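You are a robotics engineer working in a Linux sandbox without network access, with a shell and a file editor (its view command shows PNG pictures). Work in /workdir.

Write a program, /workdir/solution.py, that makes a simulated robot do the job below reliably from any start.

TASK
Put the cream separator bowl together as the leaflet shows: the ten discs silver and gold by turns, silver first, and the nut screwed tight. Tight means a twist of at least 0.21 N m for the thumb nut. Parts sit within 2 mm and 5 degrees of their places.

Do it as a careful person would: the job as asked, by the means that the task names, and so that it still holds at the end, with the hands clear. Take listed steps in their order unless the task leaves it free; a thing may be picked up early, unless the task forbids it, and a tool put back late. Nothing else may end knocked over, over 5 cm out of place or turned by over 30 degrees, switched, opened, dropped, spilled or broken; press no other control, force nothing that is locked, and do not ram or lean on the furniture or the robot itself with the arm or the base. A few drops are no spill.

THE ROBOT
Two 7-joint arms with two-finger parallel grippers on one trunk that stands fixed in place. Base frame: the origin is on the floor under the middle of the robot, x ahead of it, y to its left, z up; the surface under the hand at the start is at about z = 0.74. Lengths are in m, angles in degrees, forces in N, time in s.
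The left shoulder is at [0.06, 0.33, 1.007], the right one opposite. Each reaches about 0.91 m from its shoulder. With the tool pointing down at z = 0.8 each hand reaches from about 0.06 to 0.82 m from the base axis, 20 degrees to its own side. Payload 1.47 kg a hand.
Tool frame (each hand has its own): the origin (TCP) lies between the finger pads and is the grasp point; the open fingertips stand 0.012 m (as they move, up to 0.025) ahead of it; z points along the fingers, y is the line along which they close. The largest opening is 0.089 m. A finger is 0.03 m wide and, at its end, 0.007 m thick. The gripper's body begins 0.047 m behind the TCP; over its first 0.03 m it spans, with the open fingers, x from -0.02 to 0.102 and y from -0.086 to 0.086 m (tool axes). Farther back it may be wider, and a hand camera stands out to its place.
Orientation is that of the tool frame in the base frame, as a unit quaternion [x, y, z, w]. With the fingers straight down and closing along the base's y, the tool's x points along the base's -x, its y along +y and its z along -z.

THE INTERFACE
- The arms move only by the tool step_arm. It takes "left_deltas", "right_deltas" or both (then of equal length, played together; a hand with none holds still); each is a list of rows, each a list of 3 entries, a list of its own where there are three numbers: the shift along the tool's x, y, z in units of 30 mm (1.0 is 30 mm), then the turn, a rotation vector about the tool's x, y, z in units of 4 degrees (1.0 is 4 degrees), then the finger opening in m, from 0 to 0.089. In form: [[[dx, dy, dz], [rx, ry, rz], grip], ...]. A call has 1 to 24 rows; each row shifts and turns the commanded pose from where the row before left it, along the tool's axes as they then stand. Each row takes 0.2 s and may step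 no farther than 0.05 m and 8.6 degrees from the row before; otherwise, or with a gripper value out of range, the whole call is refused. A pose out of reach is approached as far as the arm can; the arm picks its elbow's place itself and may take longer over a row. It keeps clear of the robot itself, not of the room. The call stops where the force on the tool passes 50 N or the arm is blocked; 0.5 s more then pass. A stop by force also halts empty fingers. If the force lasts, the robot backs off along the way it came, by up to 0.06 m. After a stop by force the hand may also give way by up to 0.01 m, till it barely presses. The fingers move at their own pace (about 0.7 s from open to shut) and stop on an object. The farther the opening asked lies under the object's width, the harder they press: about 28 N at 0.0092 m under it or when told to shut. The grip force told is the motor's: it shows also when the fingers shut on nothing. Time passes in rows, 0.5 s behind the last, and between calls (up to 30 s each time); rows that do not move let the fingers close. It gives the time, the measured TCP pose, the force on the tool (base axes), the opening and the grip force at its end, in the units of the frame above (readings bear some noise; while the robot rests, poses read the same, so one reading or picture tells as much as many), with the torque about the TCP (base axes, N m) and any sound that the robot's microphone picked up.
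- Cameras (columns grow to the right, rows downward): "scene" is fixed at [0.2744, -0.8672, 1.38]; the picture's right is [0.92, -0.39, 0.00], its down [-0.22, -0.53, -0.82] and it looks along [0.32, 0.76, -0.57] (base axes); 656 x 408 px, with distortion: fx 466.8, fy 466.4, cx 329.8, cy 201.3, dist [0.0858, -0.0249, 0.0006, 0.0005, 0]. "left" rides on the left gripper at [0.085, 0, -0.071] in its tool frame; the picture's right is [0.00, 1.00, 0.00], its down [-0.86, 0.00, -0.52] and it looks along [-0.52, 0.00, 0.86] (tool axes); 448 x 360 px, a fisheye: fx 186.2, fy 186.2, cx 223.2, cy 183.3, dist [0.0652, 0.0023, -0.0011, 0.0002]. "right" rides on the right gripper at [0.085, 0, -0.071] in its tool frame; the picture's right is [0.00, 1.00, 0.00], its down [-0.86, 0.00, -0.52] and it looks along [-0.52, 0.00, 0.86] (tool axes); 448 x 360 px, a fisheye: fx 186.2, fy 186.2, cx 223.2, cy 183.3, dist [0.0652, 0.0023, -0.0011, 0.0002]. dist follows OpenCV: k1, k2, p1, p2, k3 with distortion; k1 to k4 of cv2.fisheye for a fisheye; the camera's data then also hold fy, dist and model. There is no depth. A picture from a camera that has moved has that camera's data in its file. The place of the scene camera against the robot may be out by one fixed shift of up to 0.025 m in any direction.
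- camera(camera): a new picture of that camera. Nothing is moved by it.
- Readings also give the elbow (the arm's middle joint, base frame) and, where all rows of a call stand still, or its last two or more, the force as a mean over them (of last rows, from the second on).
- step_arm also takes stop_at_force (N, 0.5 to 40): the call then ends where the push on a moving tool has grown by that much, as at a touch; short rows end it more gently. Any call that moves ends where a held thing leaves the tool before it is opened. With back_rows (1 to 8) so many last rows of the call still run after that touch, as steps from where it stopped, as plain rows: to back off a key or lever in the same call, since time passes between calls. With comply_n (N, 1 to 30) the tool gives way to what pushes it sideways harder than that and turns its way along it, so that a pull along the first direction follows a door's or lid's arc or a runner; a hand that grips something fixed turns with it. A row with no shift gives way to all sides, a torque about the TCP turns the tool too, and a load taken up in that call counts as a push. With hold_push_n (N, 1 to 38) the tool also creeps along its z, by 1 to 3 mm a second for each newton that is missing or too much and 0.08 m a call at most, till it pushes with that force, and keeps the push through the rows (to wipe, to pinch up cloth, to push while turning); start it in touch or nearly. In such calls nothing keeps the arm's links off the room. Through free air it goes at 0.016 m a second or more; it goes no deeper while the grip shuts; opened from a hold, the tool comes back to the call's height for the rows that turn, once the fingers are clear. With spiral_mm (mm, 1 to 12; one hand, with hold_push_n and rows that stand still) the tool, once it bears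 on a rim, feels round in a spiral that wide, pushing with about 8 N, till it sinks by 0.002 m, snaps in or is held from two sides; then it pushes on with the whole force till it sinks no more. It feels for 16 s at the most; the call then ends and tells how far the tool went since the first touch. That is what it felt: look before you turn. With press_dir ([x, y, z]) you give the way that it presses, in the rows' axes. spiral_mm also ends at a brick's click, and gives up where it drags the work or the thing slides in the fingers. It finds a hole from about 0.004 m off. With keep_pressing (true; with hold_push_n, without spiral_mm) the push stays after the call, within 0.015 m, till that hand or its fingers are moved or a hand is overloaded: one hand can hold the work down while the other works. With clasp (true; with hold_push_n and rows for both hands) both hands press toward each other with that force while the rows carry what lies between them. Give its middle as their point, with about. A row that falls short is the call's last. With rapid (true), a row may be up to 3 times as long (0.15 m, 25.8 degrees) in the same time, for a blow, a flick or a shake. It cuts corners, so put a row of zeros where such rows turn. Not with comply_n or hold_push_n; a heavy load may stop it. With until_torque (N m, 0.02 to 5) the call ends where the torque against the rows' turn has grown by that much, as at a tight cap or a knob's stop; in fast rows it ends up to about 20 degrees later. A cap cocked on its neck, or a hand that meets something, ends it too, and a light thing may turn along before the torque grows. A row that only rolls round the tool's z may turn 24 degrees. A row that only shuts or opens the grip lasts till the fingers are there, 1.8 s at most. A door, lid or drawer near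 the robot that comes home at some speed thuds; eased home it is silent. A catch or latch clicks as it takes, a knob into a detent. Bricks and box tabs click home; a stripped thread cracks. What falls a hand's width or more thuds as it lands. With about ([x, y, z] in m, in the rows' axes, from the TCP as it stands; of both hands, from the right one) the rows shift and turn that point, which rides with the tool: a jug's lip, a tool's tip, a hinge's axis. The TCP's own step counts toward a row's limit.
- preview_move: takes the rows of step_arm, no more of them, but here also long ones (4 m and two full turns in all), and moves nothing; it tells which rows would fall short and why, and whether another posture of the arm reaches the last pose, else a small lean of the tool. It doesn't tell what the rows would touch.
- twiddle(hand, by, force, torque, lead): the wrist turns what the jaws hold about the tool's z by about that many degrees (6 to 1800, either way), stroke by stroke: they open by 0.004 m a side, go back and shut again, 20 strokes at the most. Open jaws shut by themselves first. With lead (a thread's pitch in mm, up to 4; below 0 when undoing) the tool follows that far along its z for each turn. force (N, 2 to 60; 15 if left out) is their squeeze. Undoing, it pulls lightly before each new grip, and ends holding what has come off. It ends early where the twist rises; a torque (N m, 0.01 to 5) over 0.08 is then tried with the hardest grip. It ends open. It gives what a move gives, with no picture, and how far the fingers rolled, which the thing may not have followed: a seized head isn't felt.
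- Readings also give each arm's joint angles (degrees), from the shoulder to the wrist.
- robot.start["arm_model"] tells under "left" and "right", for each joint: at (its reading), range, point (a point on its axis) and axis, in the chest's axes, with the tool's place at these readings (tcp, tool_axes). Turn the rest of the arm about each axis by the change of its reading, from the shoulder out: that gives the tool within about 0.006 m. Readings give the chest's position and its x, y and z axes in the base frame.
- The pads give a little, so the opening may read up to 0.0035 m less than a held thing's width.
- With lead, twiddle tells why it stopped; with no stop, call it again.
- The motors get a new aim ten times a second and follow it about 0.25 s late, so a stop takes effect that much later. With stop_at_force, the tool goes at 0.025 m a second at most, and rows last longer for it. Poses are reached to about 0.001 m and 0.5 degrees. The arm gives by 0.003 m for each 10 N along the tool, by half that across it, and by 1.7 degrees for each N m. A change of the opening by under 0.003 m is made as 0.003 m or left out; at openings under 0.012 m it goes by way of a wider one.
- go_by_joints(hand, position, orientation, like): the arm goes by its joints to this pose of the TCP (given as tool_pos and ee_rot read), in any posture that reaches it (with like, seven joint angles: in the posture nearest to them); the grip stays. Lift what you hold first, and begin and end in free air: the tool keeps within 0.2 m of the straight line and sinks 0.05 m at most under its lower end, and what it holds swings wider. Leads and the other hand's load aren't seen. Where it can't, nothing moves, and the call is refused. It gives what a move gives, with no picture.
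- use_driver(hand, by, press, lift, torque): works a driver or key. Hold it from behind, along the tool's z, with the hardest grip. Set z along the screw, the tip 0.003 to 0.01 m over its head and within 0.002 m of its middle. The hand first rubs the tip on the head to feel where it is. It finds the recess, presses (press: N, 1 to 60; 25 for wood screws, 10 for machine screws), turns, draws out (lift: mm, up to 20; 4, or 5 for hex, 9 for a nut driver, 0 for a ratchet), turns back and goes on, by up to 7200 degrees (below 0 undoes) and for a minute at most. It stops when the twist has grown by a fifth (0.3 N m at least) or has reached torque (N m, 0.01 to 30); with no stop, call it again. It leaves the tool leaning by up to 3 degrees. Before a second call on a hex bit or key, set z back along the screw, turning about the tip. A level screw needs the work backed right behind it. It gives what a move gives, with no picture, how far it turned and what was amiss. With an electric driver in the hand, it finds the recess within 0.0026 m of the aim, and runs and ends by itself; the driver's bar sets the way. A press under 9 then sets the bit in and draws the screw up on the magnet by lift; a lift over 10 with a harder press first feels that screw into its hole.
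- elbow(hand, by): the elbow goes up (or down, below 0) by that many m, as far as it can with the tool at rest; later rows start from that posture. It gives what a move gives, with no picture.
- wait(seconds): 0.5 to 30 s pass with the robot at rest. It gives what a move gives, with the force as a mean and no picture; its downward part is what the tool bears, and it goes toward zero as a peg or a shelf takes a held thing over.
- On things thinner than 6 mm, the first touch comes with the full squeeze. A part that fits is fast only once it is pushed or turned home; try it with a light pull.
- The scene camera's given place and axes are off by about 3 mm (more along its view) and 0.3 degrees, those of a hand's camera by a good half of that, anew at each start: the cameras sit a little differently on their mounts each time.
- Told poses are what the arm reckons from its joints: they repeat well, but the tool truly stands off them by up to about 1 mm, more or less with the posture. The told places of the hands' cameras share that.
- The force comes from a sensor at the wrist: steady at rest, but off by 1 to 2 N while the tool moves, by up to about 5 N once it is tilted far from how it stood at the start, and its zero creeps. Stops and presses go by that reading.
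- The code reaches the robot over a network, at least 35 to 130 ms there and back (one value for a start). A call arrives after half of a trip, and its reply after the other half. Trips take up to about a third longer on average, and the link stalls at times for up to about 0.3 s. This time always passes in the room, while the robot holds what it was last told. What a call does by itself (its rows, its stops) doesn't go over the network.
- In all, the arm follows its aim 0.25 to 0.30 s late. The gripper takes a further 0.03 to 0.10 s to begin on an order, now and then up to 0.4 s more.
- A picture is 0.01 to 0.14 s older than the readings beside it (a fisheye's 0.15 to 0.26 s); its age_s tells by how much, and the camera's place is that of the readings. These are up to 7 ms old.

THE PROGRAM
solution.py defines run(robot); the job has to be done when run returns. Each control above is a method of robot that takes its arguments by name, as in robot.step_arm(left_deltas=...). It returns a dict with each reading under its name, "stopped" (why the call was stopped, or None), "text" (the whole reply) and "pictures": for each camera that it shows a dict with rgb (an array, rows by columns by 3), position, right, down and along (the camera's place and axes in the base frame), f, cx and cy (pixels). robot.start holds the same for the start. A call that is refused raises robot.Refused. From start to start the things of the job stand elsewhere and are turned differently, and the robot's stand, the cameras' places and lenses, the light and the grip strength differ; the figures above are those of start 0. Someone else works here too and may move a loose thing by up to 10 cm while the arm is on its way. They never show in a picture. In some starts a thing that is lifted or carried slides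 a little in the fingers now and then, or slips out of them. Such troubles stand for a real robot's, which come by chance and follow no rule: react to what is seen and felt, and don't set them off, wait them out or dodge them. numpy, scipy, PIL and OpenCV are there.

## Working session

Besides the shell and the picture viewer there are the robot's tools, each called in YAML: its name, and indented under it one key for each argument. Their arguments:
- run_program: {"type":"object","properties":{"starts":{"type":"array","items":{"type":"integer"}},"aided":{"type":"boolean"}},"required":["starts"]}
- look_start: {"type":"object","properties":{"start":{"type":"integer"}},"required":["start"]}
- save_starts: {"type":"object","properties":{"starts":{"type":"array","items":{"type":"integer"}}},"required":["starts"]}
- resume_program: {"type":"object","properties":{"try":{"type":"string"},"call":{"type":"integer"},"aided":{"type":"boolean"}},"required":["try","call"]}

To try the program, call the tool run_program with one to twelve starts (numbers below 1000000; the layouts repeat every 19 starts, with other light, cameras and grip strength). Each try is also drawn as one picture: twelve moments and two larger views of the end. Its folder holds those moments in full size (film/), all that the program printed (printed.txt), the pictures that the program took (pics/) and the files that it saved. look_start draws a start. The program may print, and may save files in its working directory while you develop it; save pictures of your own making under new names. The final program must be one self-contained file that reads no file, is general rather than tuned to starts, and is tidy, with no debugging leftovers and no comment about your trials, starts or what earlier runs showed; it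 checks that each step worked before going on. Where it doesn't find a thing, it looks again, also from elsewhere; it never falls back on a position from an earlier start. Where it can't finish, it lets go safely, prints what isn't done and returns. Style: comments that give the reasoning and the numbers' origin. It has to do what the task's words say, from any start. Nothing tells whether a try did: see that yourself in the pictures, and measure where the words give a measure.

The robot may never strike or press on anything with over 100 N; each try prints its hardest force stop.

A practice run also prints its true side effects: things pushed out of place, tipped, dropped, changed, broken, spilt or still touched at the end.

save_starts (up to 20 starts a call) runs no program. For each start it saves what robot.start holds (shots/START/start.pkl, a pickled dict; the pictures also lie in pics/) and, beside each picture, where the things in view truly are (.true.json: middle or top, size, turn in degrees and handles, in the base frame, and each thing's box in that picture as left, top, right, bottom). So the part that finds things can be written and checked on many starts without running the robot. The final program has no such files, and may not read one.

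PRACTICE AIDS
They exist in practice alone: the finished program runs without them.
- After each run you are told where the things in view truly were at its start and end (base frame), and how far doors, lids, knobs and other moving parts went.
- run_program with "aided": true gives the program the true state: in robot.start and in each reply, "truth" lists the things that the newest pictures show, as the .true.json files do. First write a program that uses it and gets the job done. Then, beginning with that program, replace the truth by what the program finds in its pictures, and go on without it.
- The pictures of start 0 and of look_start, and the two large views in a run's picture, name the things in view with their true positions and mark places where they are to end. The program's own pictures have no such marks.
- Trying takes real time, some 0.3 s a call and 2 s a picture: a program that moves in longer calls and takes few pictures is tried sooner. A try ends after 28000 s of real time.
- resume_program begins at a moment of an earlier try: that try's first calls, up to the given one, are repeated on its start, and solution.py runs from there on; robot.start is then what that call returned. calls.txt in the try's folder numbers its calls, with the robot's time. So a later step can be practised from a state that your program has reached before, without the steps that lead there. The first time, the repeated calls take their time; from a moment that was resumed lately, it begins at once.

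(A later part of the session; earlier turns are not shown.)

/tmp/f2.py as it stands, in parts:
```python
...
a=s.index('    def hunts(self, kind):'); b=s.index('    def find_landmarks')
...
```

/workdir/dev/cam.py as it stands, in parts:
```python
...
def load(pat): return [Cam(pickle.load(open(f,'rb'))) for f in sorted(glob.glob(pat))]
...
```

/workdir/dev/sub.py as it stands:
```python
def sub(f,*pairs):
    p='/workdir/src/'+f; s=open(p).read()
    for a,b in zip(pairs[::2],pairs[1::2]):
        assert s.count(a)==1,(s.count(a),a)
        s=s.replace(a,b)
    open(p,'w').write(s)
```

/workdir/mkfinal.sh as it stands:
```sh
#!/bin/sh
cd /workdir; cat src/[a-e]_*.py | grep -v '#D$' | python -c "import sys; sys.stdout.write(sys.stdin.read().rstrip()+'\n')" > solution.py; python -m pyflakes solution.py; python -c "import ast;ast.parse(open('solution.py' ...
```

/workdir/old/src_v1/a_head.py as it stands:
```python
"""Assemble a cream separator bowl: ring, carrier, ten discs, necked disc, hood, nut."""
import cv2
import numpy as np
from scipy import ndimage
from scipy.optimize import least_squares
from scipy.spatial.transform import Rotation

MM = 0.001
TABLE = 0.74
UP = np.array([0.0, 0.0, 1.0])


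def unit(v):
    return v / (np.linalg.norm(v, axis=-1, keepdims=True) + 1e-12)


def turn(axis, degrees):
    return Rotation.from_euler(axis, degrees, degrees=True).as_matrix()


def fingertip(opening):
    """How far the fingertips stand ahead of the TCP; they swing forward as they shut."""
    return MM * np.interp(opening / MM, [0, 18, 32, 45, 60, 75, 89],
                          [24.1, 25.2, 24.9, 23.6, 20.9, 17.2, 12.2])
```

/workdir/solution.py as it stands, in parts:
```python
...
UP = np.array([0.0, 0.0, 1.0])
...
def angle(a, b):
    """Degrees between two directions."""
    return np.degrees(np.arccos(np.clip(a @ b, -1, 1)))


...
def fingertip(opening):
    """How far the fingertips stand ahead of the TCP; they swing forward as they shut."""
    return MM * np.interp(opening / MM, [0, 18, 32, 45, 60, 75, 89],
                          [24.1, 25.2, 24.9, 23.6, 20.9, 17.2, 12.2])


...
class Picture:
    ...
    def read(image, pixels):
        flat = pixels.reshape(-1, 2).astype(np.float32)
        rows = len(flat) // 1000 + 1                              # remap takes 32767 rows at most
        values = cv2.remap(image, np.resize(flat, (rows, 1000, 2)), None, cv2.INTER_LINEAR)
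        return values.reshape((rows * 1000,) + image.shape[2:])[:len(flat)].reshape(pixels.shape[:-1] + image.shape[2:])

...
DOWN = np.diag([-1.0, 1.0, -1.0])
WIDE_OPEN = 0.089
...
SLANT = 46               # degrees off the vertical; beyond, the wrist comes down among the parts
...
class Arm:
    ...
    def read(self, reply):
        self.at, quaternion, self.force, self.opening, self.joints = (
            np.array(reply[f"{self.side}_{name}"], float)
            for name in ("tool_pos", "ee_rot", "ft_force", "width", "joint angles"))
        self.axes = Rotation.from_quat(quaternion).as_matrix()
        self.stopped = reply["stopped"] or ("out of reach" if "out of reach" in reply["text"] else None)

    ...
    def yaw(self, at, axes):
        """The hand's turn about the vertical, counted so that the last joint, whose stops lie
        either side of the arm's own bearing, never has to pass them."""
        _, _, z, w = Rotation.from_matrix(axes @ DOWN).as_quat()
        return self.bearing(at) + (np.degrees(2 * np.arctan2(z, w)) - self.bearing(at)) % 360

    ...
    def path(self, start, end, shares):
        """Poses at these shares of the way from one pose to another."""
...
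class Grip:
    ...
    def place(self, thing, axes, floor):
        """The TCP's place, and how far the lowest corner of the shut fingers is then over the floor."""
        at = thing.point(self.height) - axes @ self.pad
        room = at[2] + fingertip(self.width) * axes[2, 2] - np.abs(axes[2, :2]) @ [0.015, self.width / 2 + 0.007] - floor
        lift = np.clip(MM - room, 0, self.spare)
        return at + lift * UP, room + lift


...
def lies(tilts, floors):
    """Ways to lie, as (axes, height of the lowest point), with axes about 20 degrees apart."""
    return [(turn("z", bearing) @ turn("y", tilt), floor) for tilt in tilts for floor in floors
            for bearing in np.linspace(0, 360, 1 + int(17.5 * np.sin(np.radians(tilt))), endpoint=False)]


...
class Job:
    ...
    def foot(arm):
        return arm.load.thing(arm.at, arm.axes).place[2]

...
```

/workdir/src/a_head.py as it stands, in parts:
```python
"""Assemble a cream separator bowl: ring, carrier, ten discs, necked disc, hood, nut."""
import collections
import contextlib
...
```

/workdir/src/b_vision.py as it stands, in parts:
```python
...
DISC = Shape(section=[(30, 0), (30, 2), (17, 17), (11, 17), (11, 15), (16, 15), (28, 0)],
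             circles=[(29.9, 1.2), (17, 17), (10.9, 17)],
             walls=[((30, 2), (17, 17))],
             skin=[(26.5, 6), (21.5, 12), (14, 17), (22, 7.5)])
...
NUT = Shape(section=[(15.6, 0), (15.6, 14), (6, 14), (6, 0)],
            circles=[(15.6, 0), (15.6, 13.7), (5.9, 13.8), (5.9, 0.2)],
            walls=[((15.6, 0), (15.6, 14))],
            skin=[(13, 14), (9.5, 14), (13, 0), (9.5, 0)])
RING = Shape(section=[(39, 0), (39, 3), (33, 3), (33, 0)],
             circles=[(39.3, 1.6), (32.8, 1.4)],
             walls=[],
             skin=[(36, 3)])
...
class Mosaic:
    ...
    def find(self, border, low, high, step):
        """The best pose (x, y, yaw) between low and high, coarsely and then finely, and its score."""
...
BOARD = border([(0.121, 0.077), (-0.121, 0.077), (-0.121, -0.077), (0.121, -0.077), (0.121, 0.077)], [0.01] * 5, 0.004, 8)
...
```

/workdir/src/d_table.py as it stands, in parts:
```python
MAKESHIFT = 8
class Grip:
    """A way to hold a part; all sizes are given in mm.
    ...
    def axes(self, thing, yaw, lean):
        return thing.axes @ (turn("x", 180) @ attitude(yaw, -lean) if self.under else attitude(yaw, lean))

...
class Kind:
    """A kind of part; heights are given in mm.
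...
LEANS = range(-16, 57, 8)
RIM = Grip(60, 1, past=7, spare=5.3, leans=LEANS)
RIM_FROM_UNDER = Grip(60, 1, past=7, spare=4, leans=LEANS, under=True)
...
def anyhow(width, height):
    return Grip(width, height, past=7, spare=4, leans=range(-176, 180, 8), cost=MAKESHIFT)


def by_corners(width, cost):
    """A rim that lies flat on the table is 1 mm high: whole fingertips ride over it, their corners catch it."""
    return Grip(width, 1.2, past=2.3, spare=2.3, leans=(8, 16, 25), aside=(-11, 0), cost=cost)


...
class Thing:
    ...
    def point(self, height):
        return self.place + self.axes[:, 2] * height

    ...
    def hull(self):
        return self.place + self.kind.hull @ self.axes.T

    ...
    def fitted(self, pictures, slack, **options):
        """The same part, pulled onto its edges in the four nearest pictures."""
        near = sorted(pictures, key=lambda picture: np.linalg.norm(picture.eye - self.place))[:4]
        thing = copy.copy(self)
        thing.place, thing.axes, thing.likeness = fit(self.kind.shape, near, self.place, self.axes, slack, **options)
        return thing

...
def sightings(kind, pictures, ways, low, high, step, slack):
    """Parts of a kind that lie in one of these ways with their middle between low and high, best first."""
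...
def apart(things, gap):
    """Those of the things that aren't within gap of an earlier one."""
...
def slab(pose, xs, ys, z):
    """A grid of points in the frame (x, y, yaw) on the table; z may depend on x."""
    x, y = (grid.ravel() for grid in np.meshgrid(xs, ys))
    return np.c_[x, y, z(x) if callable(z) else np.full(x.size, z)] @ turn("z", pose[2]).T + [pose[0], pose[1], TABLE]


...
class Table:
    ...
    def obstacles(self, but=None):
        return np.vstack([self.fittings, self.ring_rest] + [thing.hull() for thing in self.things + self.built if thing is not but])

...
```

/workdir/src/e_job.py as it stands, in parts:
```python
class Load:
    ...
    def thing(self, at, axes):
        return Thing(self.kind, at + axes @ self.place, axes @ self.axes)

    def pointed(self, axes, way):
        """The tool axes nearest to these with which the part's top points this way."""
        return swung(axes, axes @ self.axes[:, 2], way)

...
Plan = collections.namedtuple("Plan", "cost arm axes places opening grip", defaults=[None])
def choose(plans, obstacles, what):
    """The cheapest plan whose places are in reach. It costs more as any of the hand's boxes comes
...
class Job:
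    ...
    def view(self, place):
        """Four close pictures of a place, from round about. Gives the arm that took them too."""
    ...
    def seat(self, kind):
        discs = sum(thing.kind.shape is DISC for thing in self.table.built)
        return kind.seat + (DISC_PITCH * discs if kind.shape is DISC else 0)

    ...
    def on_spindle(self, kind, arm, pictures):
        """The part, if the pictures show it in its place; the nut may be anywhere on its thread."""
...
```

```bash
cd /workdir && cat src/b_vision.py
```

```text
class Shape:
    """A solid of revolution, as (radius, height) pairs in mm from the middle of its foot.

    section: its cross-section, which tells what it hides of itself.
    circles, walls: the rims and the straight flanks that show as edges.
    skin: circles on its surface, where its colour is read.
    """

    def __init__(self, section, circles, walls, skin):
        self.section, self.circles, self.walls, self.skin = section, circles, walls, skin
        self.radius, self.height = np.max(section, axis=0) * MM
        solid = np.zeros((1400, 500), np.uint8)                  # 0.1 mm cells
        cv2.fillPoly(solid, [np.round(np.array(section) * 10).astype(np.int32)], 1)
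        # Shaved by 0.5 mm, so that a point on the surface isn't hidden by that surface.
        self.solid = cv2.erode(solid, np.ones((11, 11), np.uint8), borderType=cv2.BORDER_REPLICATE)

    def in_sight(self, points, eye):
        ray = points[:, None] + unit(eye - points)[:, None] * np.arange(1, 120, 1.0)[:, None]
        r = (10 * np.hypot(ray[..., 0], ray[..., 1])).astype(int)
        z = (10 * ray[..., 2]).astype(int)
        inside = (r < 500) & (z >= 0) & (z < 1400)
        return ~(self.solid[z.clip(0, 1399), r.clip(0, 499)] * inside).any(axis=1)

    def edges(self, eye, spacing):
        """Points and directions of the edges seen from eye (in the shape's frame, m)."""
        eye = eye / MM
        bearing, away = np.arctan2(eye[1], eye[0]), np.hypot(eye[0], eye[1])
        points, along = [], []
        for r, z in self.circles:
            n = max(8, int(2 * np.pi * r / spacing))
            a = bearing + (np.arange(n) + 0.5) * 2 * np.pi / n
            points.append(np.c_[r * np.cos(a), r * np.sin(a), np.full(n, z)])
            along.append(np.c_[-np.sin(a), np.cos(a), np.zeros(n)])
        for (r0, z0), (r1, z1) in self.walls:
            # A cone's outline lies where its surface runs along the line of sight.
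            cosine = (r0 + (r1 - r0) / (z1 - z0) * (eye[2] - z0)) / (away + 1e-9)
            if abs(cosine) < 1:
                n = max(1, int(np.hypot(r1 - r0, z1 - z0) / spacing))
                for a in bearing + np.arccos(cosine) * np.array([-1, 1]):
                    ends = np.array([[r * np.cos(a), r * np.sin(a), z] for r, z in ((r0, z0), (r1, z1))])
                    points.append(ends[0] + np.outer((np.arange(n) + 0.5) / n, ends[1] - ends[0]))
                    along.append(np.tile(unit(ends[1] - ends[0]), (n, 1)))
        points, along = np.vstack(points), np.vstack(along)
        seen = self.in_sight(points, eye)
        return points[seen] * MM, along[seen]

    def hull(self):
        """Points all over the shape, about 8 mm apart, to keep the hand away from."""
        corners = np.array(self.section, float)
        rims = [a + u * (b - a) for a, b in zip(corners, corners[1:])
                for u in np.arange(0, 1, 8 / np.linalg.norm(b - a))]
        return MM * np.array([(r * np.cos(a), r * np.sin(a), z) for r, z in rims
                              for a in np.arange(0, 2 * np.pi, 8 / max(r, 5))])

    def sag(self, axes):
        """How far its lowest point lies under the middle of its foot."""
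        r, z = np.transpose(self.section) * MM
        return np.max(r * np.hypot(axes[0, 2], axes[1, 2]) - z * axes[2, 2])

    def surface(self, eye):
        a = np.arange(24) * np.pi / 12
        points = np.vstack([np.c_[r * np.cos(a), r * np.sin(a), np.full(24, z)] for r, z in self.skin])
        return points[self.in_sight(points, eye / MM)] * MM


# The sizes are the parts' own, measured from close pictures taken all round them.
DISC = Shape(section=[(30, 0), (30, 2), (17, 17), (11, 17), (11, 15), (16, 15), (28, 0)],
             circles=[(29.9, 1.2), (17, 17), (10.9, 17)],
             walls=[((30, 2), (17, 17))],
             skin=[(26.5, 6), (21.5, 12), (14, 17), (22, 7.5)])
NECKED = Shape(section=[(32, 0), (32, 2), (18, 17), (13.4, 17), (13.4, 33), (11, 33), (11, 15), (17, 15), (30, 0)],
               circles=[(31.9, 0.7), (13.4, 17), (13.6, 33), (10.8, 33)],
               walls=[((32, 2), (18, 17)), ((13.3, 17), (13.3, 33))],
               skin=[(28, 6.5), (22, 13), (13.4, 26), (23.5, 7.5)])
CARRIER = Shape(section=[(30, 0), (30, 2), (17, 17), (10.3, 17), (10.3, 53), (8.5, 59), (6.1, 59), (6.1, 0)],
                circles=[(30, 1.4), (16.8, 16.8), (6.1, 58.8), (6.1, 0)],
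                walls=[((30, 2), (17, 17)), ((10.3, 17), (10.3, 53))],
                skin=[(26, 7), (21, 13), (10.3, 35), (18, 0)])
HOOD = Shape(section=[(39, 0), (39, 35), (18, 59), (18, 71), (6, 71), (6, 68), (15, 68), (15, 58), (37, 34), (37, 0)],
             circles=[(39, 0), (39.2, 34.7), (18.2, 58.5), (18.5, 69.2), (6.3, 70.6), (36.8, 0)],
             walls=[((39, 0), (39, 35)), ((39, 35), (18, 59)), ((18.2, 59), (18.2, 70))],
             skin=[(34, 41), (25, 51), (12, 71), (26, 46)])
NUT = Shape(section=[(15.6, 0), (15.6, 14), (6, 14), (6, 0)],
            circles=[(15.6, 0), (15.6, 13.7), (5.9, 13.8), (5.9, 0.2)],
            walls=[((15.6, 0), (15.6, 14))],
            skin=[(13, 14), (9.5, 14), (13, 0), (9.5, 0)])
RING = Shape(section=[(39, 0), (39, 3), (33, 3), (33, 0)],
             circles=[(39.3, 1.6), (32.8, 1.4)],
             walls=[],
             skin=[(36, 3)])
BASE = Shape(section=[(44, 22.5), (44, 46), (41, 46), (41, 36), (31, 36), (31, 38), (5.5, 38), (5.5, 126.2),
                      (0, 126.2), (0, 22.5)],
             circles=[(44.2, 46.2), (30.8, 37.3), (4.9, 126.2)],
             walls=[((5.5, 45), (5.6, 125))],
             skin=[(25, 38), (15, 38)])


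class Picture:
    """A hand camera's picture, with the camera's place corrected by its measured mount."""

    def __init__(self, shot, tool, opening, mount, table_tone):
        self.rgb = np.asarray(shot["rgb"])
        self.focal = np.array([shot["f"], shot["fy"]])
        self.centre = np.array([shot["cx"], shot["cy"]])
        self.dist = np.asarray(shot["dist"], float)
        self.tool = tool
        self.told_eye = np.asarray(shot["position"], float)
        self.told_axes = Rotation.from_matrix(np.c_[shot["right"], shot["down"], shot["along"]]).as_matrix()
        self.mount, self.table_tone = mount, table_tone
        self.remount()
        # Brightness and two colour differences: gold on wood differs in colour alone.
        r, g, b = np.moveaxis(cv2.GaussianBlur(self.rgb.astype(np.float32), (0, 0), 0.7), 2, 0)
        self.channels = np.dstack([(r + g + b) / 3, 1.2 * (r - g), 1.2 * (g - b)])
        self.free = self.free_of_hand(opening)
        # Edge direction as a double angle, saturating at a step of about a tenth of the local
        # brightness: sun patches and shade then count alike, and grain counts for nothing.
        gx = cv2.Sobel(self.channels, -1, 1, 0, scale=1 / 8)
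        gy = cv2.Sobel(self.channels, -1, 0, 1, scale=1 / 8)
        xx, xy, yy = ((a * b).sum(axis=2) for a, b in ((gx, gx), (gx, gy), (gy, gy)))
        floor = 1.0 + 0.035 * cv2.GaussianBlur(self.channels[..., 0], (0, 0), 3)
        scale = self.free / (xx + yy + floor ** 2)
        self.grain = np.dstack([(xx - yy) * scale, 2 * xy * scale, self.free]).astype(np.float32)

    def remount(self):
        self.eye = self.told_eye + self.told_axes @ self.mount[:3]
        self.axes = self.told_axes @ Rotation.from_rotvec(self.mount[3:]).as_matrix()

    def project(self, points):
        x, y, z = np.moveaxis((points - self.eye) @ self.axes, -1, 0)
        r = np.hypot(x, y) + 1e-12
        t = np.arctan2(r, z)
        t2, k = t * t, self.dist
        stretch = t * (1 + t2 * (k[0] + t2 * (k[1] + t2 * (k[2] + t2 * k[3])))) / r
        return np.stack([x * stretch, y * stretch], axis=-1) * self.focal + self.centre

    def free_of_hand(self, opening):
        """1 where the picture shows the room: inside the lens circle, and not the own hand."""
        free = np.zeros(self.rgb.shape[:2], np.uint8)
        cv2.circle(free, tuple(int(c) for c in self.centre), int(1.16 * self.focal[0]), 1, -1)
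        half, tip = opening / 2, fingertip(opening)
        pad = [(x, half + y, tip - z) for x in (-0.016, 0.016)
               for y, z in ((-0.001, 0), (0.008, 0), (-0.001, 0.047), (0.013, 0.018), (0.016, 0.045))]
        link = [(x, y, z) for x in (-0.016, 0.016)
                for y, z in ((half + 0.002, tip - 0.04), (half + 0.022, tip - 0.036), (half / 2, -0.047), (0.075, -0.047))]
        for piece in (np.array(piece) * [1, side, 1] for piece in (pad, link) for side in (-1, 1)):
            outline = cv2.convexHull(self.project(self.tool[0] + piece @ self.tool[1].T).astype(np.int32))
            cv2.fillConvexPoly(free, outline, 0)
        free[int(self.centre[1] + 0.58 * self.focal[1]):] = 0            # the gripper's body
        return cv2.erode(free, np.ones((3, 3), np.uint8), borderValue=0).astype(np.float32)

    @staticmethod
    def read(image, pixels):
        flat = pixels.reshape(-1, 2).astype(np.float32)
        rows = len(flat) // 1000 + 1                              # remap takes 32767 rows at most
        values = cv2.remap(image, np.resize(flat, (rows, 1000, 2)), None, cv2.INTER_LINEAR)
        return values.reshape((rows * 1000,) + image.shape[2:])[:len(flat)].reshape(pixels.shape[:-1] + image.shape[2:])

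    def tones(self, points):
        """Log brightness, redness and yellowness at these points; not a number where they are hidden."""
        pixels = self.project(points)
        r, g, b = np.log(self.read(self.rgb, pixels) + 10.0).T
        return np.where(self.read(self.free, pixels)[:, None] > 0.99, np.c_[(r + g + b) / 3, r - g, g - b], np.nan)

    def agreement(self, points, along):
        """Per edge point: how well the picture has an edge that runs this way (-1 to 1), and
        whether the point is in view."""
        pixels = self.project(points)
        tx, ty = np.moveaxis(unit(self.project(points + along * MM) - pixels), -1, 0)
        grain = self.read(self.grain, pixels)
        return grain[..., 0] * (ty * ty - tx * tx) - grain[..., 1] * 2 * tx * ty, grain[..., 2]

    def scores(self, shape, places, axes):
        """For each place of the shape: the share of its edges that is found, and the weight of
        that evidence, which falls with distance and with what is out of view."""
        score, weight = np.zeros(len(places)), np.zeros(len(places))
        eyes = (self.eye - places) @ axes
        distance = np.linalg.norm(eyes, axis=1)
        bearing = np.arctan2(eyes[:, 1], eyes[:, 0])
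        steep = np.round(np.degrees(np.arcsin(eyes[:, 2] / distance)) / 6) * 6
        # Far places count only where they are in the picture and seen from over 30 degrees up.
        useful = (self.read(self.free, self.project(places)) > 0) & (self.eye[2] - places[:, 2] > 0.5 * distance)
        useful |= distance < 0.25
        for angle in np.unique(steep[useful]):
            # The outline changes little within 6 degrees of steepness; the bearing only turns it.
            group = np.flatnonzero(useful & (steep == angle))
            eye = np.median(distance[group]) * turn("y", -angle)[:, 0]
            points, along = shape.edges(eye, spacing=6)
            spin = axes @ Rotation.from_rotvec(np.outer(bearing[group], UP)).as_matrix()
            spin = spin.transpose(0, 2, 1)
            found, seen = self.agreement(places[group, None] + points @ spin, along @ spin)
            score[group] = found.sum(axis=1) / (seen.sum(axis=1) + 1e-6)
            weight[group] = seen.mean(axis=1) ** 3 / distance[group] ** 2
        return score, weight

    def discount(self, shape, place, axes):
        """Strike out the edges of a known thing, so that they can't be taken for another's."""
        points, _ = shape.edges((self.eye - place) @ axes, spacing=1)
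        for pixel in np.round(self.project(place + points @ axes.T)).astype(int).tolist():
            cv2.circle(self.grain, pixel, 1, (0, 0, 0), -1)


def match(shape, pictures, places, axes):
    """For each place, the share of the shape's edges that the pictures show."""
    total, weights = 0.0, 1.5                                     # a far, partial glimpse proves little
    for picture in pictures:
        score, weight = picture.scores(shape, places, axes)
        total, weights = total + score * weight, weights + weight
    return total / weights


def search(shape, pictures, z, low, high, step, axes=np.eye(3), count=1):
    """The best places for a shape with its foot at height z, as (score, place, axes), best first."""
    x, y = np.meshgrid(np.arange(low[0], high[0], step), np.arange(low[1], high[1], step), indexing="ij")
    places = np.c_[x.ravel(), y.ravel(), np.full(x.size, z)]
    score = match(shape, pictures, places, axes)
    peaks = np.flatnonzero(score == ndimage.maximum_filter(score.reshape(x.shape), int(0.03 / step) | 1).ravel())
    return [(score[i], places[i], axes) for i in peaks[np.argsort(-score[peaks])][:count]]


def colour(shape, pictures, place, axes=np.eye(3)):
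    """The tones of a shape's skin against the table's, which takes out each camera's exposure and
    colour cast. Highlights have the colour of the light, so only the darker half is read."""
    readings, weights = [np.zeros(3)], [1e-6]
    for picture in sorted(pictures, key=lambda picture: np.linalg.norm(picture.eye - place))[:4]:
        tones = picture.tones(place + shape.surface((picture.eye - place) @ axes) @ axes.T)
        tones = tones[~np.isnan(tones[:, 0])]
        if len(tones) > 8:
            readings.append(np.median(tones[tones[:, 0] <= np.median(tones[:, 0])], axis=0) - picture.table_tone)
            weights.append(len(tones) / np.sum((picture.eye - place) ** 2) ** 2)
    return np.average(readings, axis=0, weights=weights)


def nearest_edges(picture, pixels, normals, reach):
    """Along each normal: the offset (px) of the strongest edge nearby, and its strength."""
    steps = np.arange(-reach - 1, reach + 1.01, 0.25)
    line = pixels[:, None] + normals[:, None] * steps[:, None]
    aside = (normals[:, ::-1] * [-1, 1])[:, None]
    profile = sum(picture.read(picture.channels, line + k * aside) for k in (-1, 0, 1)) / 3
    slope = np.linalg.norm(profile[:, 4:] - profile[:, :-4], axis=2)
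    before, here, after = slope[:, :-2], slope[:, 1:-1], slope[:, 2:]
    steps = steps[3:-3]
    merit = here * (here >= after) * (here > before) * np.exp(-0.5 * (steps / reach) ** 2)
    best = np.arange(len(pixels)), merit.argmax(axis=1)
    bend = np.minimum(before[best] - 2 * here[best] + after[best], -1e-6)
    offset = steps[best[1]] + 0.25 * np.clip(0.5 * (before[best] - after[best]) / bend, -1, 1)
    return offset, here[best] * (merit[best] > 0)


def fit(shape, pictures, place, axes=np.eye(3), slack=(5, 5, 0, 0), mount=None, reaches=(3, 2, 1.5, 1.5)):
    """Pull a shape onto its edges. Gives its place, its axes and the share of edges found.

    slack tells how far x, y, z (mm) and the tilt (degrees) may be off; 0 holds one fixed.
    With mount, that array is fitted too, within the stated errors of a hand camera.
    """
    spread = np.r_[np.array(slack[:3]) * MM, np.radians([slack[3]] * 2),
                   [0.0] * 6 if mount is None else [2 * MM] * 3 + [np.radians(0.15)] * 3]
    loose = np.flatnonzero(spread)
    x = np.zeros(11)                                              # in units of spread
    if mount is not None:
        x[5:] = mount / spread[5:]

    def pose(x):
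        change = x * spread
        if mount is not None:
            mount[:] = change[5:]
            for picture in pictures:
                picture.remount()
        return place + change[:3], axes @ Rotation.from_rotvec([change[3], change[4], 0]).as_matrix()

    def misfit(x):
        at, turned = pose(x)
        return np.concatenate([((picture.project(at + points @ turned.T) - pixels) * normals).sum(axis=1)
                               for picture, points, pixels, normals, _ in matches])

    for reach in reaches:
        at, turned = pose(x)
        matches = []
        for picture in pictures:
            points, along = shape.edges((picture.eye - at) @ turned, spacing=1.5)
            pixels = picture.project(at + points @ turned.T)
            seen = picture.read(picture.free, pixels) > 0.99
            if seen.any():
                points, along, pixels = points[seen], along[seen], pixels[seen]
                normals = unit(picture.project(at + (points + along * MM) @ turned.T) - pixels)[:, ::-1] * [-1, 1]
                offset, strength = nearest_edges(picture, pixels, normals, reach)
                matches.append((picture, points, pixels + normals * offset[:, None], normals,
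                                np.clip(strength / 15, 0, 1) ** 2))
        if not matches:
            return at, turned, 0.0
        strength = np.concatenate([match[4] for match in matches])
        for _ in range(3):
            # Gauss-Newton with Cauchy weights. Neighbouring points share their errors, so each
            # counts as if it were 1 px off, though it is found to about a third of that.
            error = misfit(x)
            slopes = np.stack([(misfit(x + 1e-3 * np.eye(11)[i]) - error) / 1e-3 for i in loose], axis=1)
            weighted = slopes.T * (strength / (1 + (error / (0.4 * reach)) ** 2))
            x[loose] -= np.linalg.solve(weighted @ slopes + np.eye(len(loose)), weighted @ error + x[loose])
    at, turned = pose(x)
    return at, turned, likeness(shape, pictures, at, turned)


def likeness(shape, pictures, place, axes):
    found = seen = 0.0
    for picture in pictures:
        points, along = shape.edges((picture.eye - place) @ axes, spacing=2)
        agree, free = picture.agreement(place + points @ axes.T, along @ axes.T)
        found, seen = found + agree.sum(), seen + free.sum()
    return found / (seen + 5)


class Mosaic:
    """The pictures laid together on level planes; things show sharp on the plane they lie in."""
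    LOW, CELL, SIZE = np.array([0.15, -0.8]), 0.002, (500, 800)

    def __init__(self, pictures):
        self.pictures, self.planes = pictures, {}

    def plane(self, z):
        """Log brightness, which marks paper and pale wood; not a number where nothing was seen."""
        if z not in self.planes:
            points = np.dstack([self.LOW + self.CELL * np.moveaxis(np.indices(self.SIZE), 0, 2), np.full(self.SIZE, z)])
            total = weights = 0
            for picture in self.pictures:
                pixels = picture.project(points)
                weight = picture.read(picture.free, pixels) / np.sum((points - picture.eye) ** 2, axis=2) ** 4
                total = total + weight * (np.log(picture.read(picture.channels, pixels)[..., 0] + 10) - picture.table_tone[0])
                weights = weights + weight
            self.planes[z] = (total / np.where(weights > 0, weights, np.nan)).astype(np.float32)
        return self.planes[z]

    def contrast(self, border, poses):
        """For each pose (x, y, yaw): how much of a border is brighter inside than outside."""
        cos, sin = np.cos(np.radians(poses[:, 2])), np.sin(np.radians(poses[:, 2]))
        total = np.zeros(len(poses))
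        for inner, outer, height in border:
            inside, outside = (Picture.read(self.plane(TABLE + height), (np.c_[
                poses[:, 1] + sin * x + cos * y, poses[:, 0] + cos * x - sin * y] - self.LOW[::-1]) / self.CELL)
                for x, y in (inner, outer))
            total += np.nan_to_num(np.tanh((inside - outside) / 0.2))
        return total / len(border)

    def find(self, border, low, high, step):
        """The best pose (x, y, yaw) between low and high, coarsely and then finely, and its score."""
        step = np.array(step)
        for _ in range(2):
            poses = np.stack(np.meshgrid(*map(np.arange, low, high + step / 2, step)), axis=-1).reshape(-1, 3)
            score = self.contrast(border, poses)
            best = poses[score.argmax()]
            low, high, step = best - 2 * step, best + 2 * step, step / 4
        # The best score is a plateau as wide as the gap between the samples: take its middle.
        return poses[score > score.max() - 0.03].mean(axis=0), score.max()


def border(corners, heights, gap, count):
    """Pairs of points inside and outside a chain of straight edges, whose inside is on the left."""
    pairs = []
    for a, b, za, zb in zip(np.array(corners), np.array(corners[1:]), heights, heights[1:]):
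        left = gap * unit(b - a)[::-1] * [-1, 1]
        for u in (np.arange(count) + 0.5) / count:
            pairs.append((a + u * (b - a) + left, a + u * (b - a) - left, round(za + u * (zb - za), 2)))
    return pairs


# The leaflet is an A3 sheet that leans back by 27 degrees; its pose is that of its foot's middle,
# x pointing away from the robot. Only its lower part stands against the darker table.
LEAFLET = border([(0.046, 0.21), (0, 0.21), (0, 0), (0, -0.21), (0.046, -0.21)], [0.09, 0, 0, 0, 0.09], 0.006, 6)
BOARD = border([(0.121, 0.077), (-0.121, 0.077), (-0.121, -0.077), (0.121, -0.077), (0.121, 0.077)], [0.01] * 5, 0.004, 8)
RAILS = (border([(0.04, 0.02), (-0.04, 0.02)], [0.016] * 2, 0.003, 12)
         + border([(-0.04, -0.02), (0.04, -0.02)], [0.016] * 2, 0.003, 12))
```

```bash
cd /workdir && python - <<'E'
exec(open('dev/sub.py').read())
sub('a_head.py', '''"""Assemble a cream separator bowl: ring, carrier, ten discs, necked disc, hood, nut."""
''', '''"""Put a cream separator bowl together in the leaflet's order: rubber ring, disc carrier, ten discs
(silver and gold by turns), necked disc, hood, and the thumb nut screwed tight.

Every part is a solid of revolution, so it is found by laying its outline over the hand cameras'
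pictures. The holes have about 1 mm of play, less than the cameras' stated error, so each hand
first gauges its camera on the spindle. Then each part is measured before the grasp and again in
the fingers, lowered by feel, and checked in its place. After a setback the hands are emptied, the
table is looked over afresh, and the part is taken as it now lies.

Lengths are in m and angles in degrees, in the robot's base frame, unless a comment says otherwise.
Axes are 3 x 3 matrices with x, y and z as columns; a part's place is the middle of its foot.
"""
''')
E
./mkfinal.sh 2>&1 | tail -3; awk 'length>120 {print FILENAME": "FNR": "length}' solution.py | wc -l; awk 'length>120 {print FNR": "$0}' solution.py
```

```text
python3.13: No module named pyflakes
 1550 10327 83028 solution.py
22
203:                 for y, z in ((half + 0.002, tip - 0.04), (half + 0.022, tip - 0.036), (half / 2, -0.047), (0.075, -0.047))]
385:                 total = total + weight * (np.log(picture.read(picture.channels, pixels)[..., 0] + 10) - picture.table_tone[0])
426: BOARD = border([(0.121, 0.077), (-0.121, 0.077), (-0.121, -0.077), (0.121, -0.077), (0.121, 0.077)], [0.01] * 5, 0.004, 8)
661:         room = at[2] + fingertip(self.width) * axes[2, 2] - np.abs(axes[2, :2]) @ [0.015, self.width / 2 + 0.007] - floor
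678:         self.any_tilt = np.linspace(0, 90, 6) if shape in (RING, NUT) else np.linspace(0, 180, 10)   # these two have no top
706: SILVER_DISC, GOLD_DISC = (Kind(name, DISC, hue, (23, 0), (0, 180), [RIM, RIM_FROM_UNDER, by_corners(60, 6)], hole=15, seat=41)
711:                     Grip(64, 1, past=7, spare=4, leans=LEANS, under=True), anyhow(64, 1), by_corners(64, MAKESHIFT)], hole=15, seat=68)
821:         return np.vstack([self.fittings, self.ring_rest] + [thing.hull() for thing in self.things + self.built if thing is not but])
825:         return [((*self.base[:2], 0), (0.048, 0.068), 0.0225)] + [(board, (0.121, 0.077), 0.012) for board in self.boards]
904:                 self.boards[i], _ = mosaic.find(BOARD, (*(board - roam)[:2], 0), (*(board + roam)[:2], 180), (0.006, 0.006, 3))
1003:                 poses = [pose for start, end in zip(way, way[1:]) for pose in arm.path(start, end, np.linspace(0, 1, 25))]
1095:             places = [place + axes @ [x, y, -away] for x, y in ((0.02, 0), (-0.045, 0.065), (-0.11, 0), (-0.045, -0.065))]
1097:             plans.append(Plan(np.linalg.norm(place - arm.at) + 0.02 * lean + 10 * away + abs(yaw - arm.yaw(arm.at, arm.axes)) / 900,
1137:                     guesses = apart(filter(table.has_room_for, sightings(kind, pictures, *hunt, 0.005, (5, 5, 4, 8))), 0.03)
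1168:         seen, slid = (thing.fitted(pictures, (3, 3, 2, 3)) for thing in (was, max(seeds, key=lambda seed: seed.likeness)))
1171:         far = np.linalg.norm(seen.point(height) - was.point(height)) > 0.0025 or angle(seen.axes[:, 2], was.axes[:, 2]) > 4
1194:                     places = [at, at - 0.035 * axes[:, 2], at - self.HOVER * axes[:, 2], at + 0.04 * UP, np.r_[at[:2], self.CRUISE]]
1303:             plan = choose(plans, obstacles[np.linalg.norm(obstacles[:, :2] - arm.spindle, axis=1) > 0.047], "the spindle")
1402:             return self.on_spindle(kind, *self.view(np.r_[self.table.base[:2], self.seat(kind) + kind.shape.height / 2]))
1458:         tilt = next(axes for axes in (load.pointed(arm.aim_axes, UP), arm.aim_axes, DOWN) if angle(axes[:, 2], -UP) < SLANT)
1459:         for spot in slab((*self.table.base[:2], 0), np.arange(-0.2, 0.05, 0.03), arm.sign * np.arange(-0.1, 0.5, 0.03), 0.0):
1465:                 plans.append(Plan(100 * max(0, 0.1 - room) + spot[0] + 0.002 * abs(arm.yaw(at, axes) - arm.usual_yaw % 360),
```

```bash
cd /workdir && ls shots | tr '\n' ' '; python - <<'E'
from PIL import Image
import json,glob
ims=[]
for s in range(0,19,2):
    try:
        im=Image.open(f'shots/{s}/pics/000_scene.png'); T=json.load(open(f'shots/{s}/pics/000_scene.true.json'))
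    except Exception as e: print(s,e); continue
    T=T if isinstance(T,list) else T.get('things',T)
    L=[t for t in T if t['name']=='leaflet']
    if not L: continue
    b=[v for k,v in L[0].items() if 'box' in k][0]
    ims.append(im.crop(b).resize((300,260),Image.LANCZOS))
S=Image.new('RGB',(1500,520))
for i,m in enumerate(ims[:10]): S.paste(m,(i%5*300,i//5*260))
S.save('v/leaflets.png'); print(len(ims))
E
```

```text
0 1 10 11 12 13 14 15 16 17 18 2 3 4 5 6 7 8 9 0
```

```bash
cd /workdir && ls shots/0 shots/0/pics; python - <<'E'
import json,glob
f=glob.glob('shots/0/**/*scene*.true.json',recursive=True)[0]; T=json.load(open(f)); print(f, type(T)); 
L=T if isinstance(T,list) else list(T.values())[0]
print([t['name'] for t in L]); print(L[-1])
E
```

```text
shots/0:
pics
start.pkl

shots/0/pics:
000_left.json
000_left.png
000_left.true.json
000_right.json
000_right.png
000_right.true.json
000_scene.json
000_scene.png
000_scene.true.json
shots/0/pics/000_scene.true.json <class 'dict'>Traceback (most recent call last):
  File "<stdin>", line 4, in <module>
TypeError: 'float' object is not iterable
```

```bash
cd /workdir && python - <<'E'
import json,glob
from PIL import Image
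T=json.load(open('shots/0/pics/000_scene.true.json')); print(T.keys())
key=[k for k,v in T.items() if isinstance(v,list) and v and isinstance(v[0],dict)][0]
print([t['name'] for t in T[key]]); 
ims=[]
for s in range(19):
    T=json.load(open(f'shots/{s}/pics/000_scene.true.json'))
    L=[t for t in T[key] if t['name']=='leaflet']
    im=Image.open(f'shots/{s}/pics/000_scene.png')
    if L:
        b=[v for k,v in L[0].items() if 'box' in k or 'pix' in k][0]
        ims.append(im.crop(b).resize((300,260),Image.LANCZOS))
S=Image.new('RGB',(1500,520))
for i,m in enumerate(ims[::2][:10]): S.paste(m,(i%5*300,i//5*260))
S.save('v/leaflets.png'); print(len(ims)); ls=glob.glob('v/*leaf*'); print(ls)
E
```

```text
dict_keys(['time_s', 'things'])
['rubber ring', 'disc carrier', 'silver disc', 'gold disc', 'silver disc', 'gold disc', 'silver disc', 'gold disc', 'silver disc', 'gold disc', 'silver disc', 'gold disc', 'necked disc', 'bowl hood', 'thumb nut', 'peg board']
0
['v/leaflets.png']
```

```bash
cd /workdir && python - <<'E'
from PIL import Image
S=Image.new('RGB',(656*3,408*2))
for i,s in enumerate((0,3,6,9,12,15)):
    S.paste(Image.open(f'shots/{s}/pics/000_scene.png'),(i%3*656,i//3*408))
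S.save('v/leaflets.png')
E
ls v | head -80 | tr '\n' ' '
```

```text
a.png b.png c.png d.png g.png h0.png h10.png leaflets.png m0.png m18.png m9.png 
```

View /workdir/v/leaflets.png

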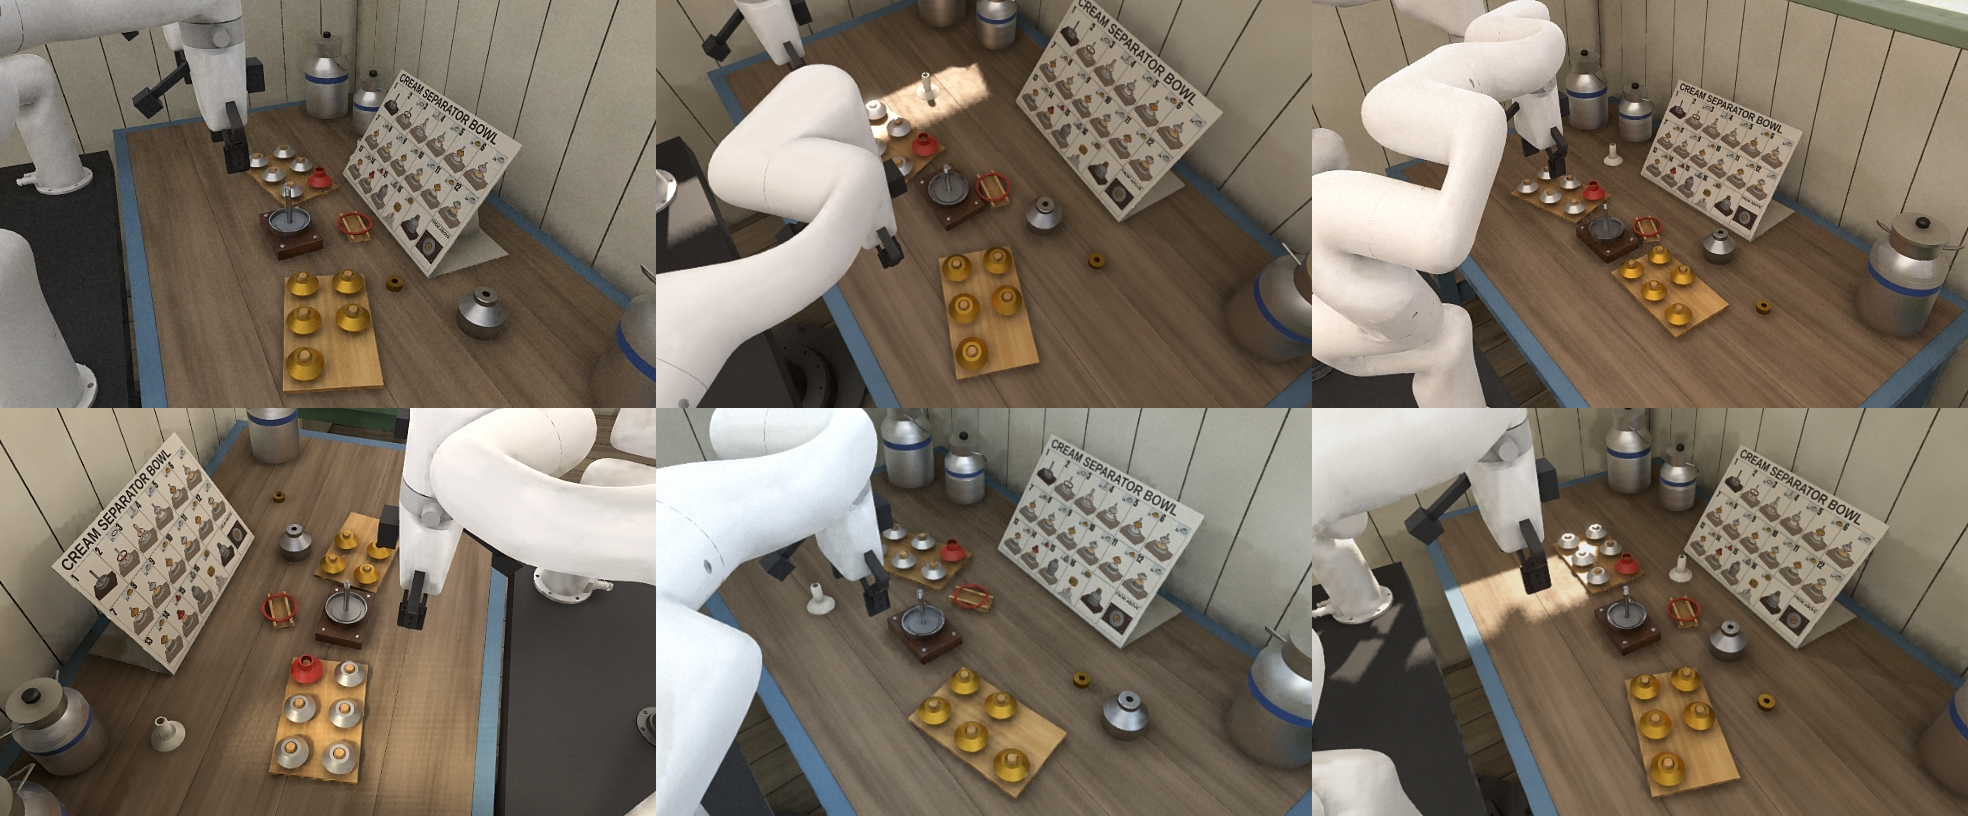

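```bash
cd /workdir && python - <<'E'
exec(open('dev/sub.py').read())
sub('b_vision.py',
'''        link = [(x, y, z) for x in (-0.016, 0.016)
                for y, z in ((half + 0.002, tip - 0.04), (half + 0.022, tip - 0.036), (half / 2, -0.047), (0.075, -0.047))]
''','''        link = [(x, y, z) for x in (-0.016, 0.016) for y, z in (
            (half + 0.002, tip - 0.04), (half + 0.022, tip - 0.036), (half / 2, -0.047), (0.075, -0.047))]
''',
'''                total = total + weight * (np.log(picture.read(picture.channels, pixels)[..., 0] + 10) - picture.table_tone[0])
                weights = weights + weight
''','''                bright = np.log(picture.read(picture.channels, pixels)[..., 0] + 10) - picture.table_tone[0]
                total, weights = total + weight * bright, weights + weight
''',
'''(0.121, -0.077), (0.121, 0.077)], [0.01] * 5, 0.004, 8)''','''(0.121, -0.077), (0.121, 0.077)],
               [0.01] * 5, 0.004, 8)''')
sub('d_table.py',
'''        room = at[2] + fingertip(self.width) * axes[2, 2] - np.abs(axes[2, :2]) @ [0.015, self.width / 2 + 0.007] - floor
''','''        corner = fingertip(self.width) * axes[2, 2] - np.abs(axes[2, :2]) @ [0.015, self.width / 2 + 0.007]
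        room = at[2] + corner - floor
''',
'''        self.any_tilt = np.linspace(0, 90, 6) if shape in (RING, NUT) else np.linspace(0, 180, 10)   # these two have no top
''','''        # The ring and the nut look the same either way up.
        self.any_tilt = np.linspace(0, 90, 6) if shape in (RING, NUT) else np.linspace(0, 180, 10)
''',
'''SILVER_DISC, GOLD_DISC = (Kind(name, DISC, hue, (23, 0), (0, 180), [RIM, RIM_FROM_UNDER, by_corners(60, 6)], hole=15, seat=41)
                          for name, hue in (("silver disc", "grey"), ("gold disc", "gold")))
''','''DISC_GRIPS = [RIM, RIM_FROM_UNDER, by_corners(60, 6)]
SILVER_DISC = Kind("silver disc", DISC, "grey", (23, 0), (0, 180), DISC_GRIPS, hole=15, seat=41)
GOLD_DISC = Kind("gold disc", DISC, "gold", (23, 0), (0, 180), DISC_GRIPS, hole=15, seat=41)
''',
'''                    Grip(64, 1, past=7, spare=4, leans=LEANS, under=True), anyhow(64, 1), by_corners(64, MAKESHIFT)], hole=15, seat=68)
''','''                    Grip(64, 1, past=7, spare=4, leans=LEANS, under=True),
                    anyhow(64, 1), by_corners(64, MAKESHIFT)], hole=15, seat=68)
''',
'''        return np.vstack([self.fittings, self.ring_rest] + [thing.hull() for thing in self.things + self.built if thing is not but])
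''','''        parts = [thing.hull() for thing in self.things + self.built if thing is not but]
        return np.vstack([self.fittings, self.ring_rest] + parts)
''',
'''        return [((*self.base[:2], 0), (0.048, 0.068), 0.0225)] + [(board, (0.121, 0.077), 0.012) for board in self.boards]
''','''        block = (*self.base[:2], 0), (0.048, 0.068), 0.0225
        return [block] + [(board, (0.121, 0.077), 0.012) for board in self.boards]
''',
'''                self.boards[i], _ = mosaic.find(BOARD, (*(board - roam)[:2], 0), (*(board + roam)[:2], 180), (0.006, 0.006, 3))
''','''                low, high = (*(board - roam)[:2], 0), (*(board + roam)[:2], 180)
                self.boards[i], _ = mosaic.find(BOARD, low, high, (0.006, 0.006, 3))
''')
sub('e_job.py',
'''                poses = [pose for start, end in zip(way, way[1:]) for pose in arm.path(start, end, np.linspace(0, 1, 25))]
''','''                poses = [pose for leg in zip(way, way[1:]) for pose in arm.path(*leg, np.linspace(0, 1, 25))]
''',
'''            places = [place + axes @ [x, y, -away] for x, y in ((0.02, 0), (-0.045, 0.065), (-0.11, 0), (-0.045, -0.065))]
''','''            places = [place + axes @ [x, y, -away]
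                      for x, y in ((0.02, 0), (-0.045, 0.065), (-0.11, 0), (-0.045, -0.065))]
''',
'''            plans.append(Plan(np.linalg.norm(place - arm.at) + 0.02 * lean + 10 * away + abs(yaw - arm.yaw(arm.at, arm.axes)) / 900,
                              arm, axes, places, WIDE_OPEN))
''','''            way = np.linalg.norm(place - arm.at) + abs(yaw - arm.yaw(arm.at, arm.axes)) / 900
            plans.append(Plan(way + 0.02 * lean + 10 * away, arm, axes, places, WIDE_OPEN))
''',
'''                    guesses = apart(filter(table.has_room_for, sightings(kind, pictures, *hunt, 0.005, (5, 5, 4, 8))), 0.03)
''','''                    seen = sightings(kind, pictures, *hunt, 0.005, (5, 5, 4, 8))
                    guesses = apart(filter(table.has_room_for, seen), 0.03)
''',
'''        seen, slid = (thing.fitted(pictures, (3, 3, 2, 3)) for thing in (was, max(seeds, key=lambda seed: seed.likeness)))
''','''        seen = was.fitted(pictures, (3, 3, 2, 3))
        slid = max(seeds, key=lambda seed: seed.likeness).fitted(pictures, (3, 3, 2, 3))
''',
'''        far = np.linalg.norm(seen.point(height) - was.point(height)) > 0.0025 or angle(seen.axes[:, 2], was.axes[:, 2]) > 4
''','''        far = (np.linalg.norm(seen.point(height) - was.point(height)) > 0.0025
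               or angle(seen.axes[:, 2], was.axes[:, 2]) > 4)
''',
'''                    places = [at, at - 0.035 * axes[:, 2], at - self.HOVER * axes[:, 2], at + 0.04 * UP, np.r_[at[:2], self.CRUISE]]
''','''                    places = [at - back * axes[:, 2] for back in (0, 0.035, self.HOVER)]
                    places += [at + 0.04 * UP, np.r_[at[:2], self.CRUISE]]
''',
'''            plan = choose(plans, obstacles[np.linalg.norm(obstacles[:, :2] - arm.spindle, axis=1) > 0.047], "the spindle")
''','''            round_it = np.linalg.norm(obstacles[:, :2] - arm.spindle, axis=1) > 0.047
            plan = choose(plans, obstacles[round_it], "the spindle")
''',
'''            return self.on_spindle(kind, *self.view(np.r_[self.table.base[:2], self.seat(kind) + kind.shape.height / 2]))
''','''            middle = np.r_[self.table.base[:2], self.seat(kind) + kind.shape.height / 2]
            return self.on_spindle(kind, *self.view(middle))
''',
'''        tilt = next(axes for axes in (load.pointed(arm.aim_axes, UP), arm.aim_axes, DOWN) if angle(axes[:, 2], -UP) < SLANT)
        for spot in slab((*self.table.base[:2], 0), np.arange(-0.2, 0.05, 0.03), arm.sign * np.arange(-0.1, 0.5, 0.03), 0.0):
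''','''        tilt = next(axes for axes in (load.pointed(arm.aim_axes, UP), arm.aim_axes, DOWN)
                    if angle(axes[:, 2], -UP) < SLANT)
        xs, ys = np.arange(-0.2, 0.05, 0.03), arm.sign * np.arange(-0.1, 0.5, 0.03)
        for spot in slab((*self.table.base[:2], 0), xs, ys, 0.0):
''',
'''                plans.append(Plan(100 * max(0, 0.1 - room) + spot[0] + 0.002 * abs(arm.yaw(at, axes) - arm.usual_yaw % 360),
                                  arm, axes, [at + 0.03 * UP, at, np.r_[at[:2], self.CRUISE]], WIDE_OPEN))
''','''                cost = 100 * max(0, 0.1 - room) + spot[0] + 0.002 * abs(arm.yaw(at, axes) - arm.usual_yaw % 360)
                plans.append(Plan(cost, arm, axes, [at + 0.03 * UP, at, np.r_[at[:2], self.CRUISE]], WIDE_OPEN))
''')
E
sed -i 's/python -m pyflakes solution.py; //' mkfinal.sh; ./mkfinal.sh; awk 'length>120 {print FNR": "$0}' solution.py
python - <<'E'
import ast,re,collections
s=open('/workdir/solution.py').read(); t=ast.parse(s)
defs=[n.name for n in ast.walk(t) if isinstance(n,(ast.FunctionDef,ast.ClassDef))]
defs+=[n.attr for n in ast.walk(t) if isinstance(n,ast.Attribute) and isinstance(n.ctx,ast.Store)]
defs+=[n.id for n in ast.walk(t) if isinstance(n,ast.Name) and isinstance(n.ctx,ast.Store)]
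used={n.id for n in ast.walk(t) if isinstance(n,ast.Name) and isinstance(n.ctx,ast.Load)}|{n.attr for n in ast.walk(t) if isinstance(n,ast.Attribute) and isinstance(n.ctx,ast.Load)}
print("never read:",sorted({d for d in defs if d not in used}))
for f in ast.walk(t):
    if isinstance(f,ast.FunctionDef):
        st={n.id for n in ast.walk(f) if isinstance(n,ast.Name) and isinstance(n.ctx,ast.Store)}|{a.arg for a in f.args.args}
        ld={n.id for n in ast.walk(f) if isinstance(n,ast.Name) and isinstance(n.ctx,ast.Load)}
        if st-ld-{'_','self'}: print(f.name, st-ld-{'_','self'})
import builtins
imported={a.asname or a.name for n in ast.walk(t) if isinstance(n,(ast.Import,ast.ImportFrom)) for a in n.names}
args={a.arg for f in ast.walk(t) if isinstance(f,(ast.FunctionDef,ast.Lambda)) for a in f.args.args+[x for x in (f.args.vararg,f.args.kwarg) if x]}
exc={h.name for h in ast.walk(t) if isinstance(h,ast.ExceptHandler)}
print("undefined:",{n.id for n in ast.walk(t) if isinstance(n,ast.Name)}-set(defs)-imported-args-exc-set(dir(builtins)))
print("unused imports", imported-used)
print(re.findall(r'.*(?:open\(|truth|pickle|start \d|trial|tried|earlier).*',s))
E
```

```text
 1567 10376 83431 solution.py
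never read: ['_', '__init__', 'run']
undefined: set()
unused imports set()
['    """A step hasn\'t worked; the hands are emptied, the table is looked over and it is tried again."""', '    things, tried = [], np.zeros((0, 3))', '        rivals = np.sum(np.linalg.norm(tried - thing.middle(), axis=1) < 0.03)', '        if score > 0.22 and rivals < 12 and len(tried) < 60 and thing.has_its_hue(pictures):', '            tried = np.vstack([tried, thing.middle()])', '    """Those of the things that aren\'t within gap of an earlier one."""', '                    cost += sum(np.linalg.norm(place - thing.place) < 0.01 and abs(tried[:, 1] @ axes[:, 1]) > 0.9', '                                for place, tried in self.misses)']
```

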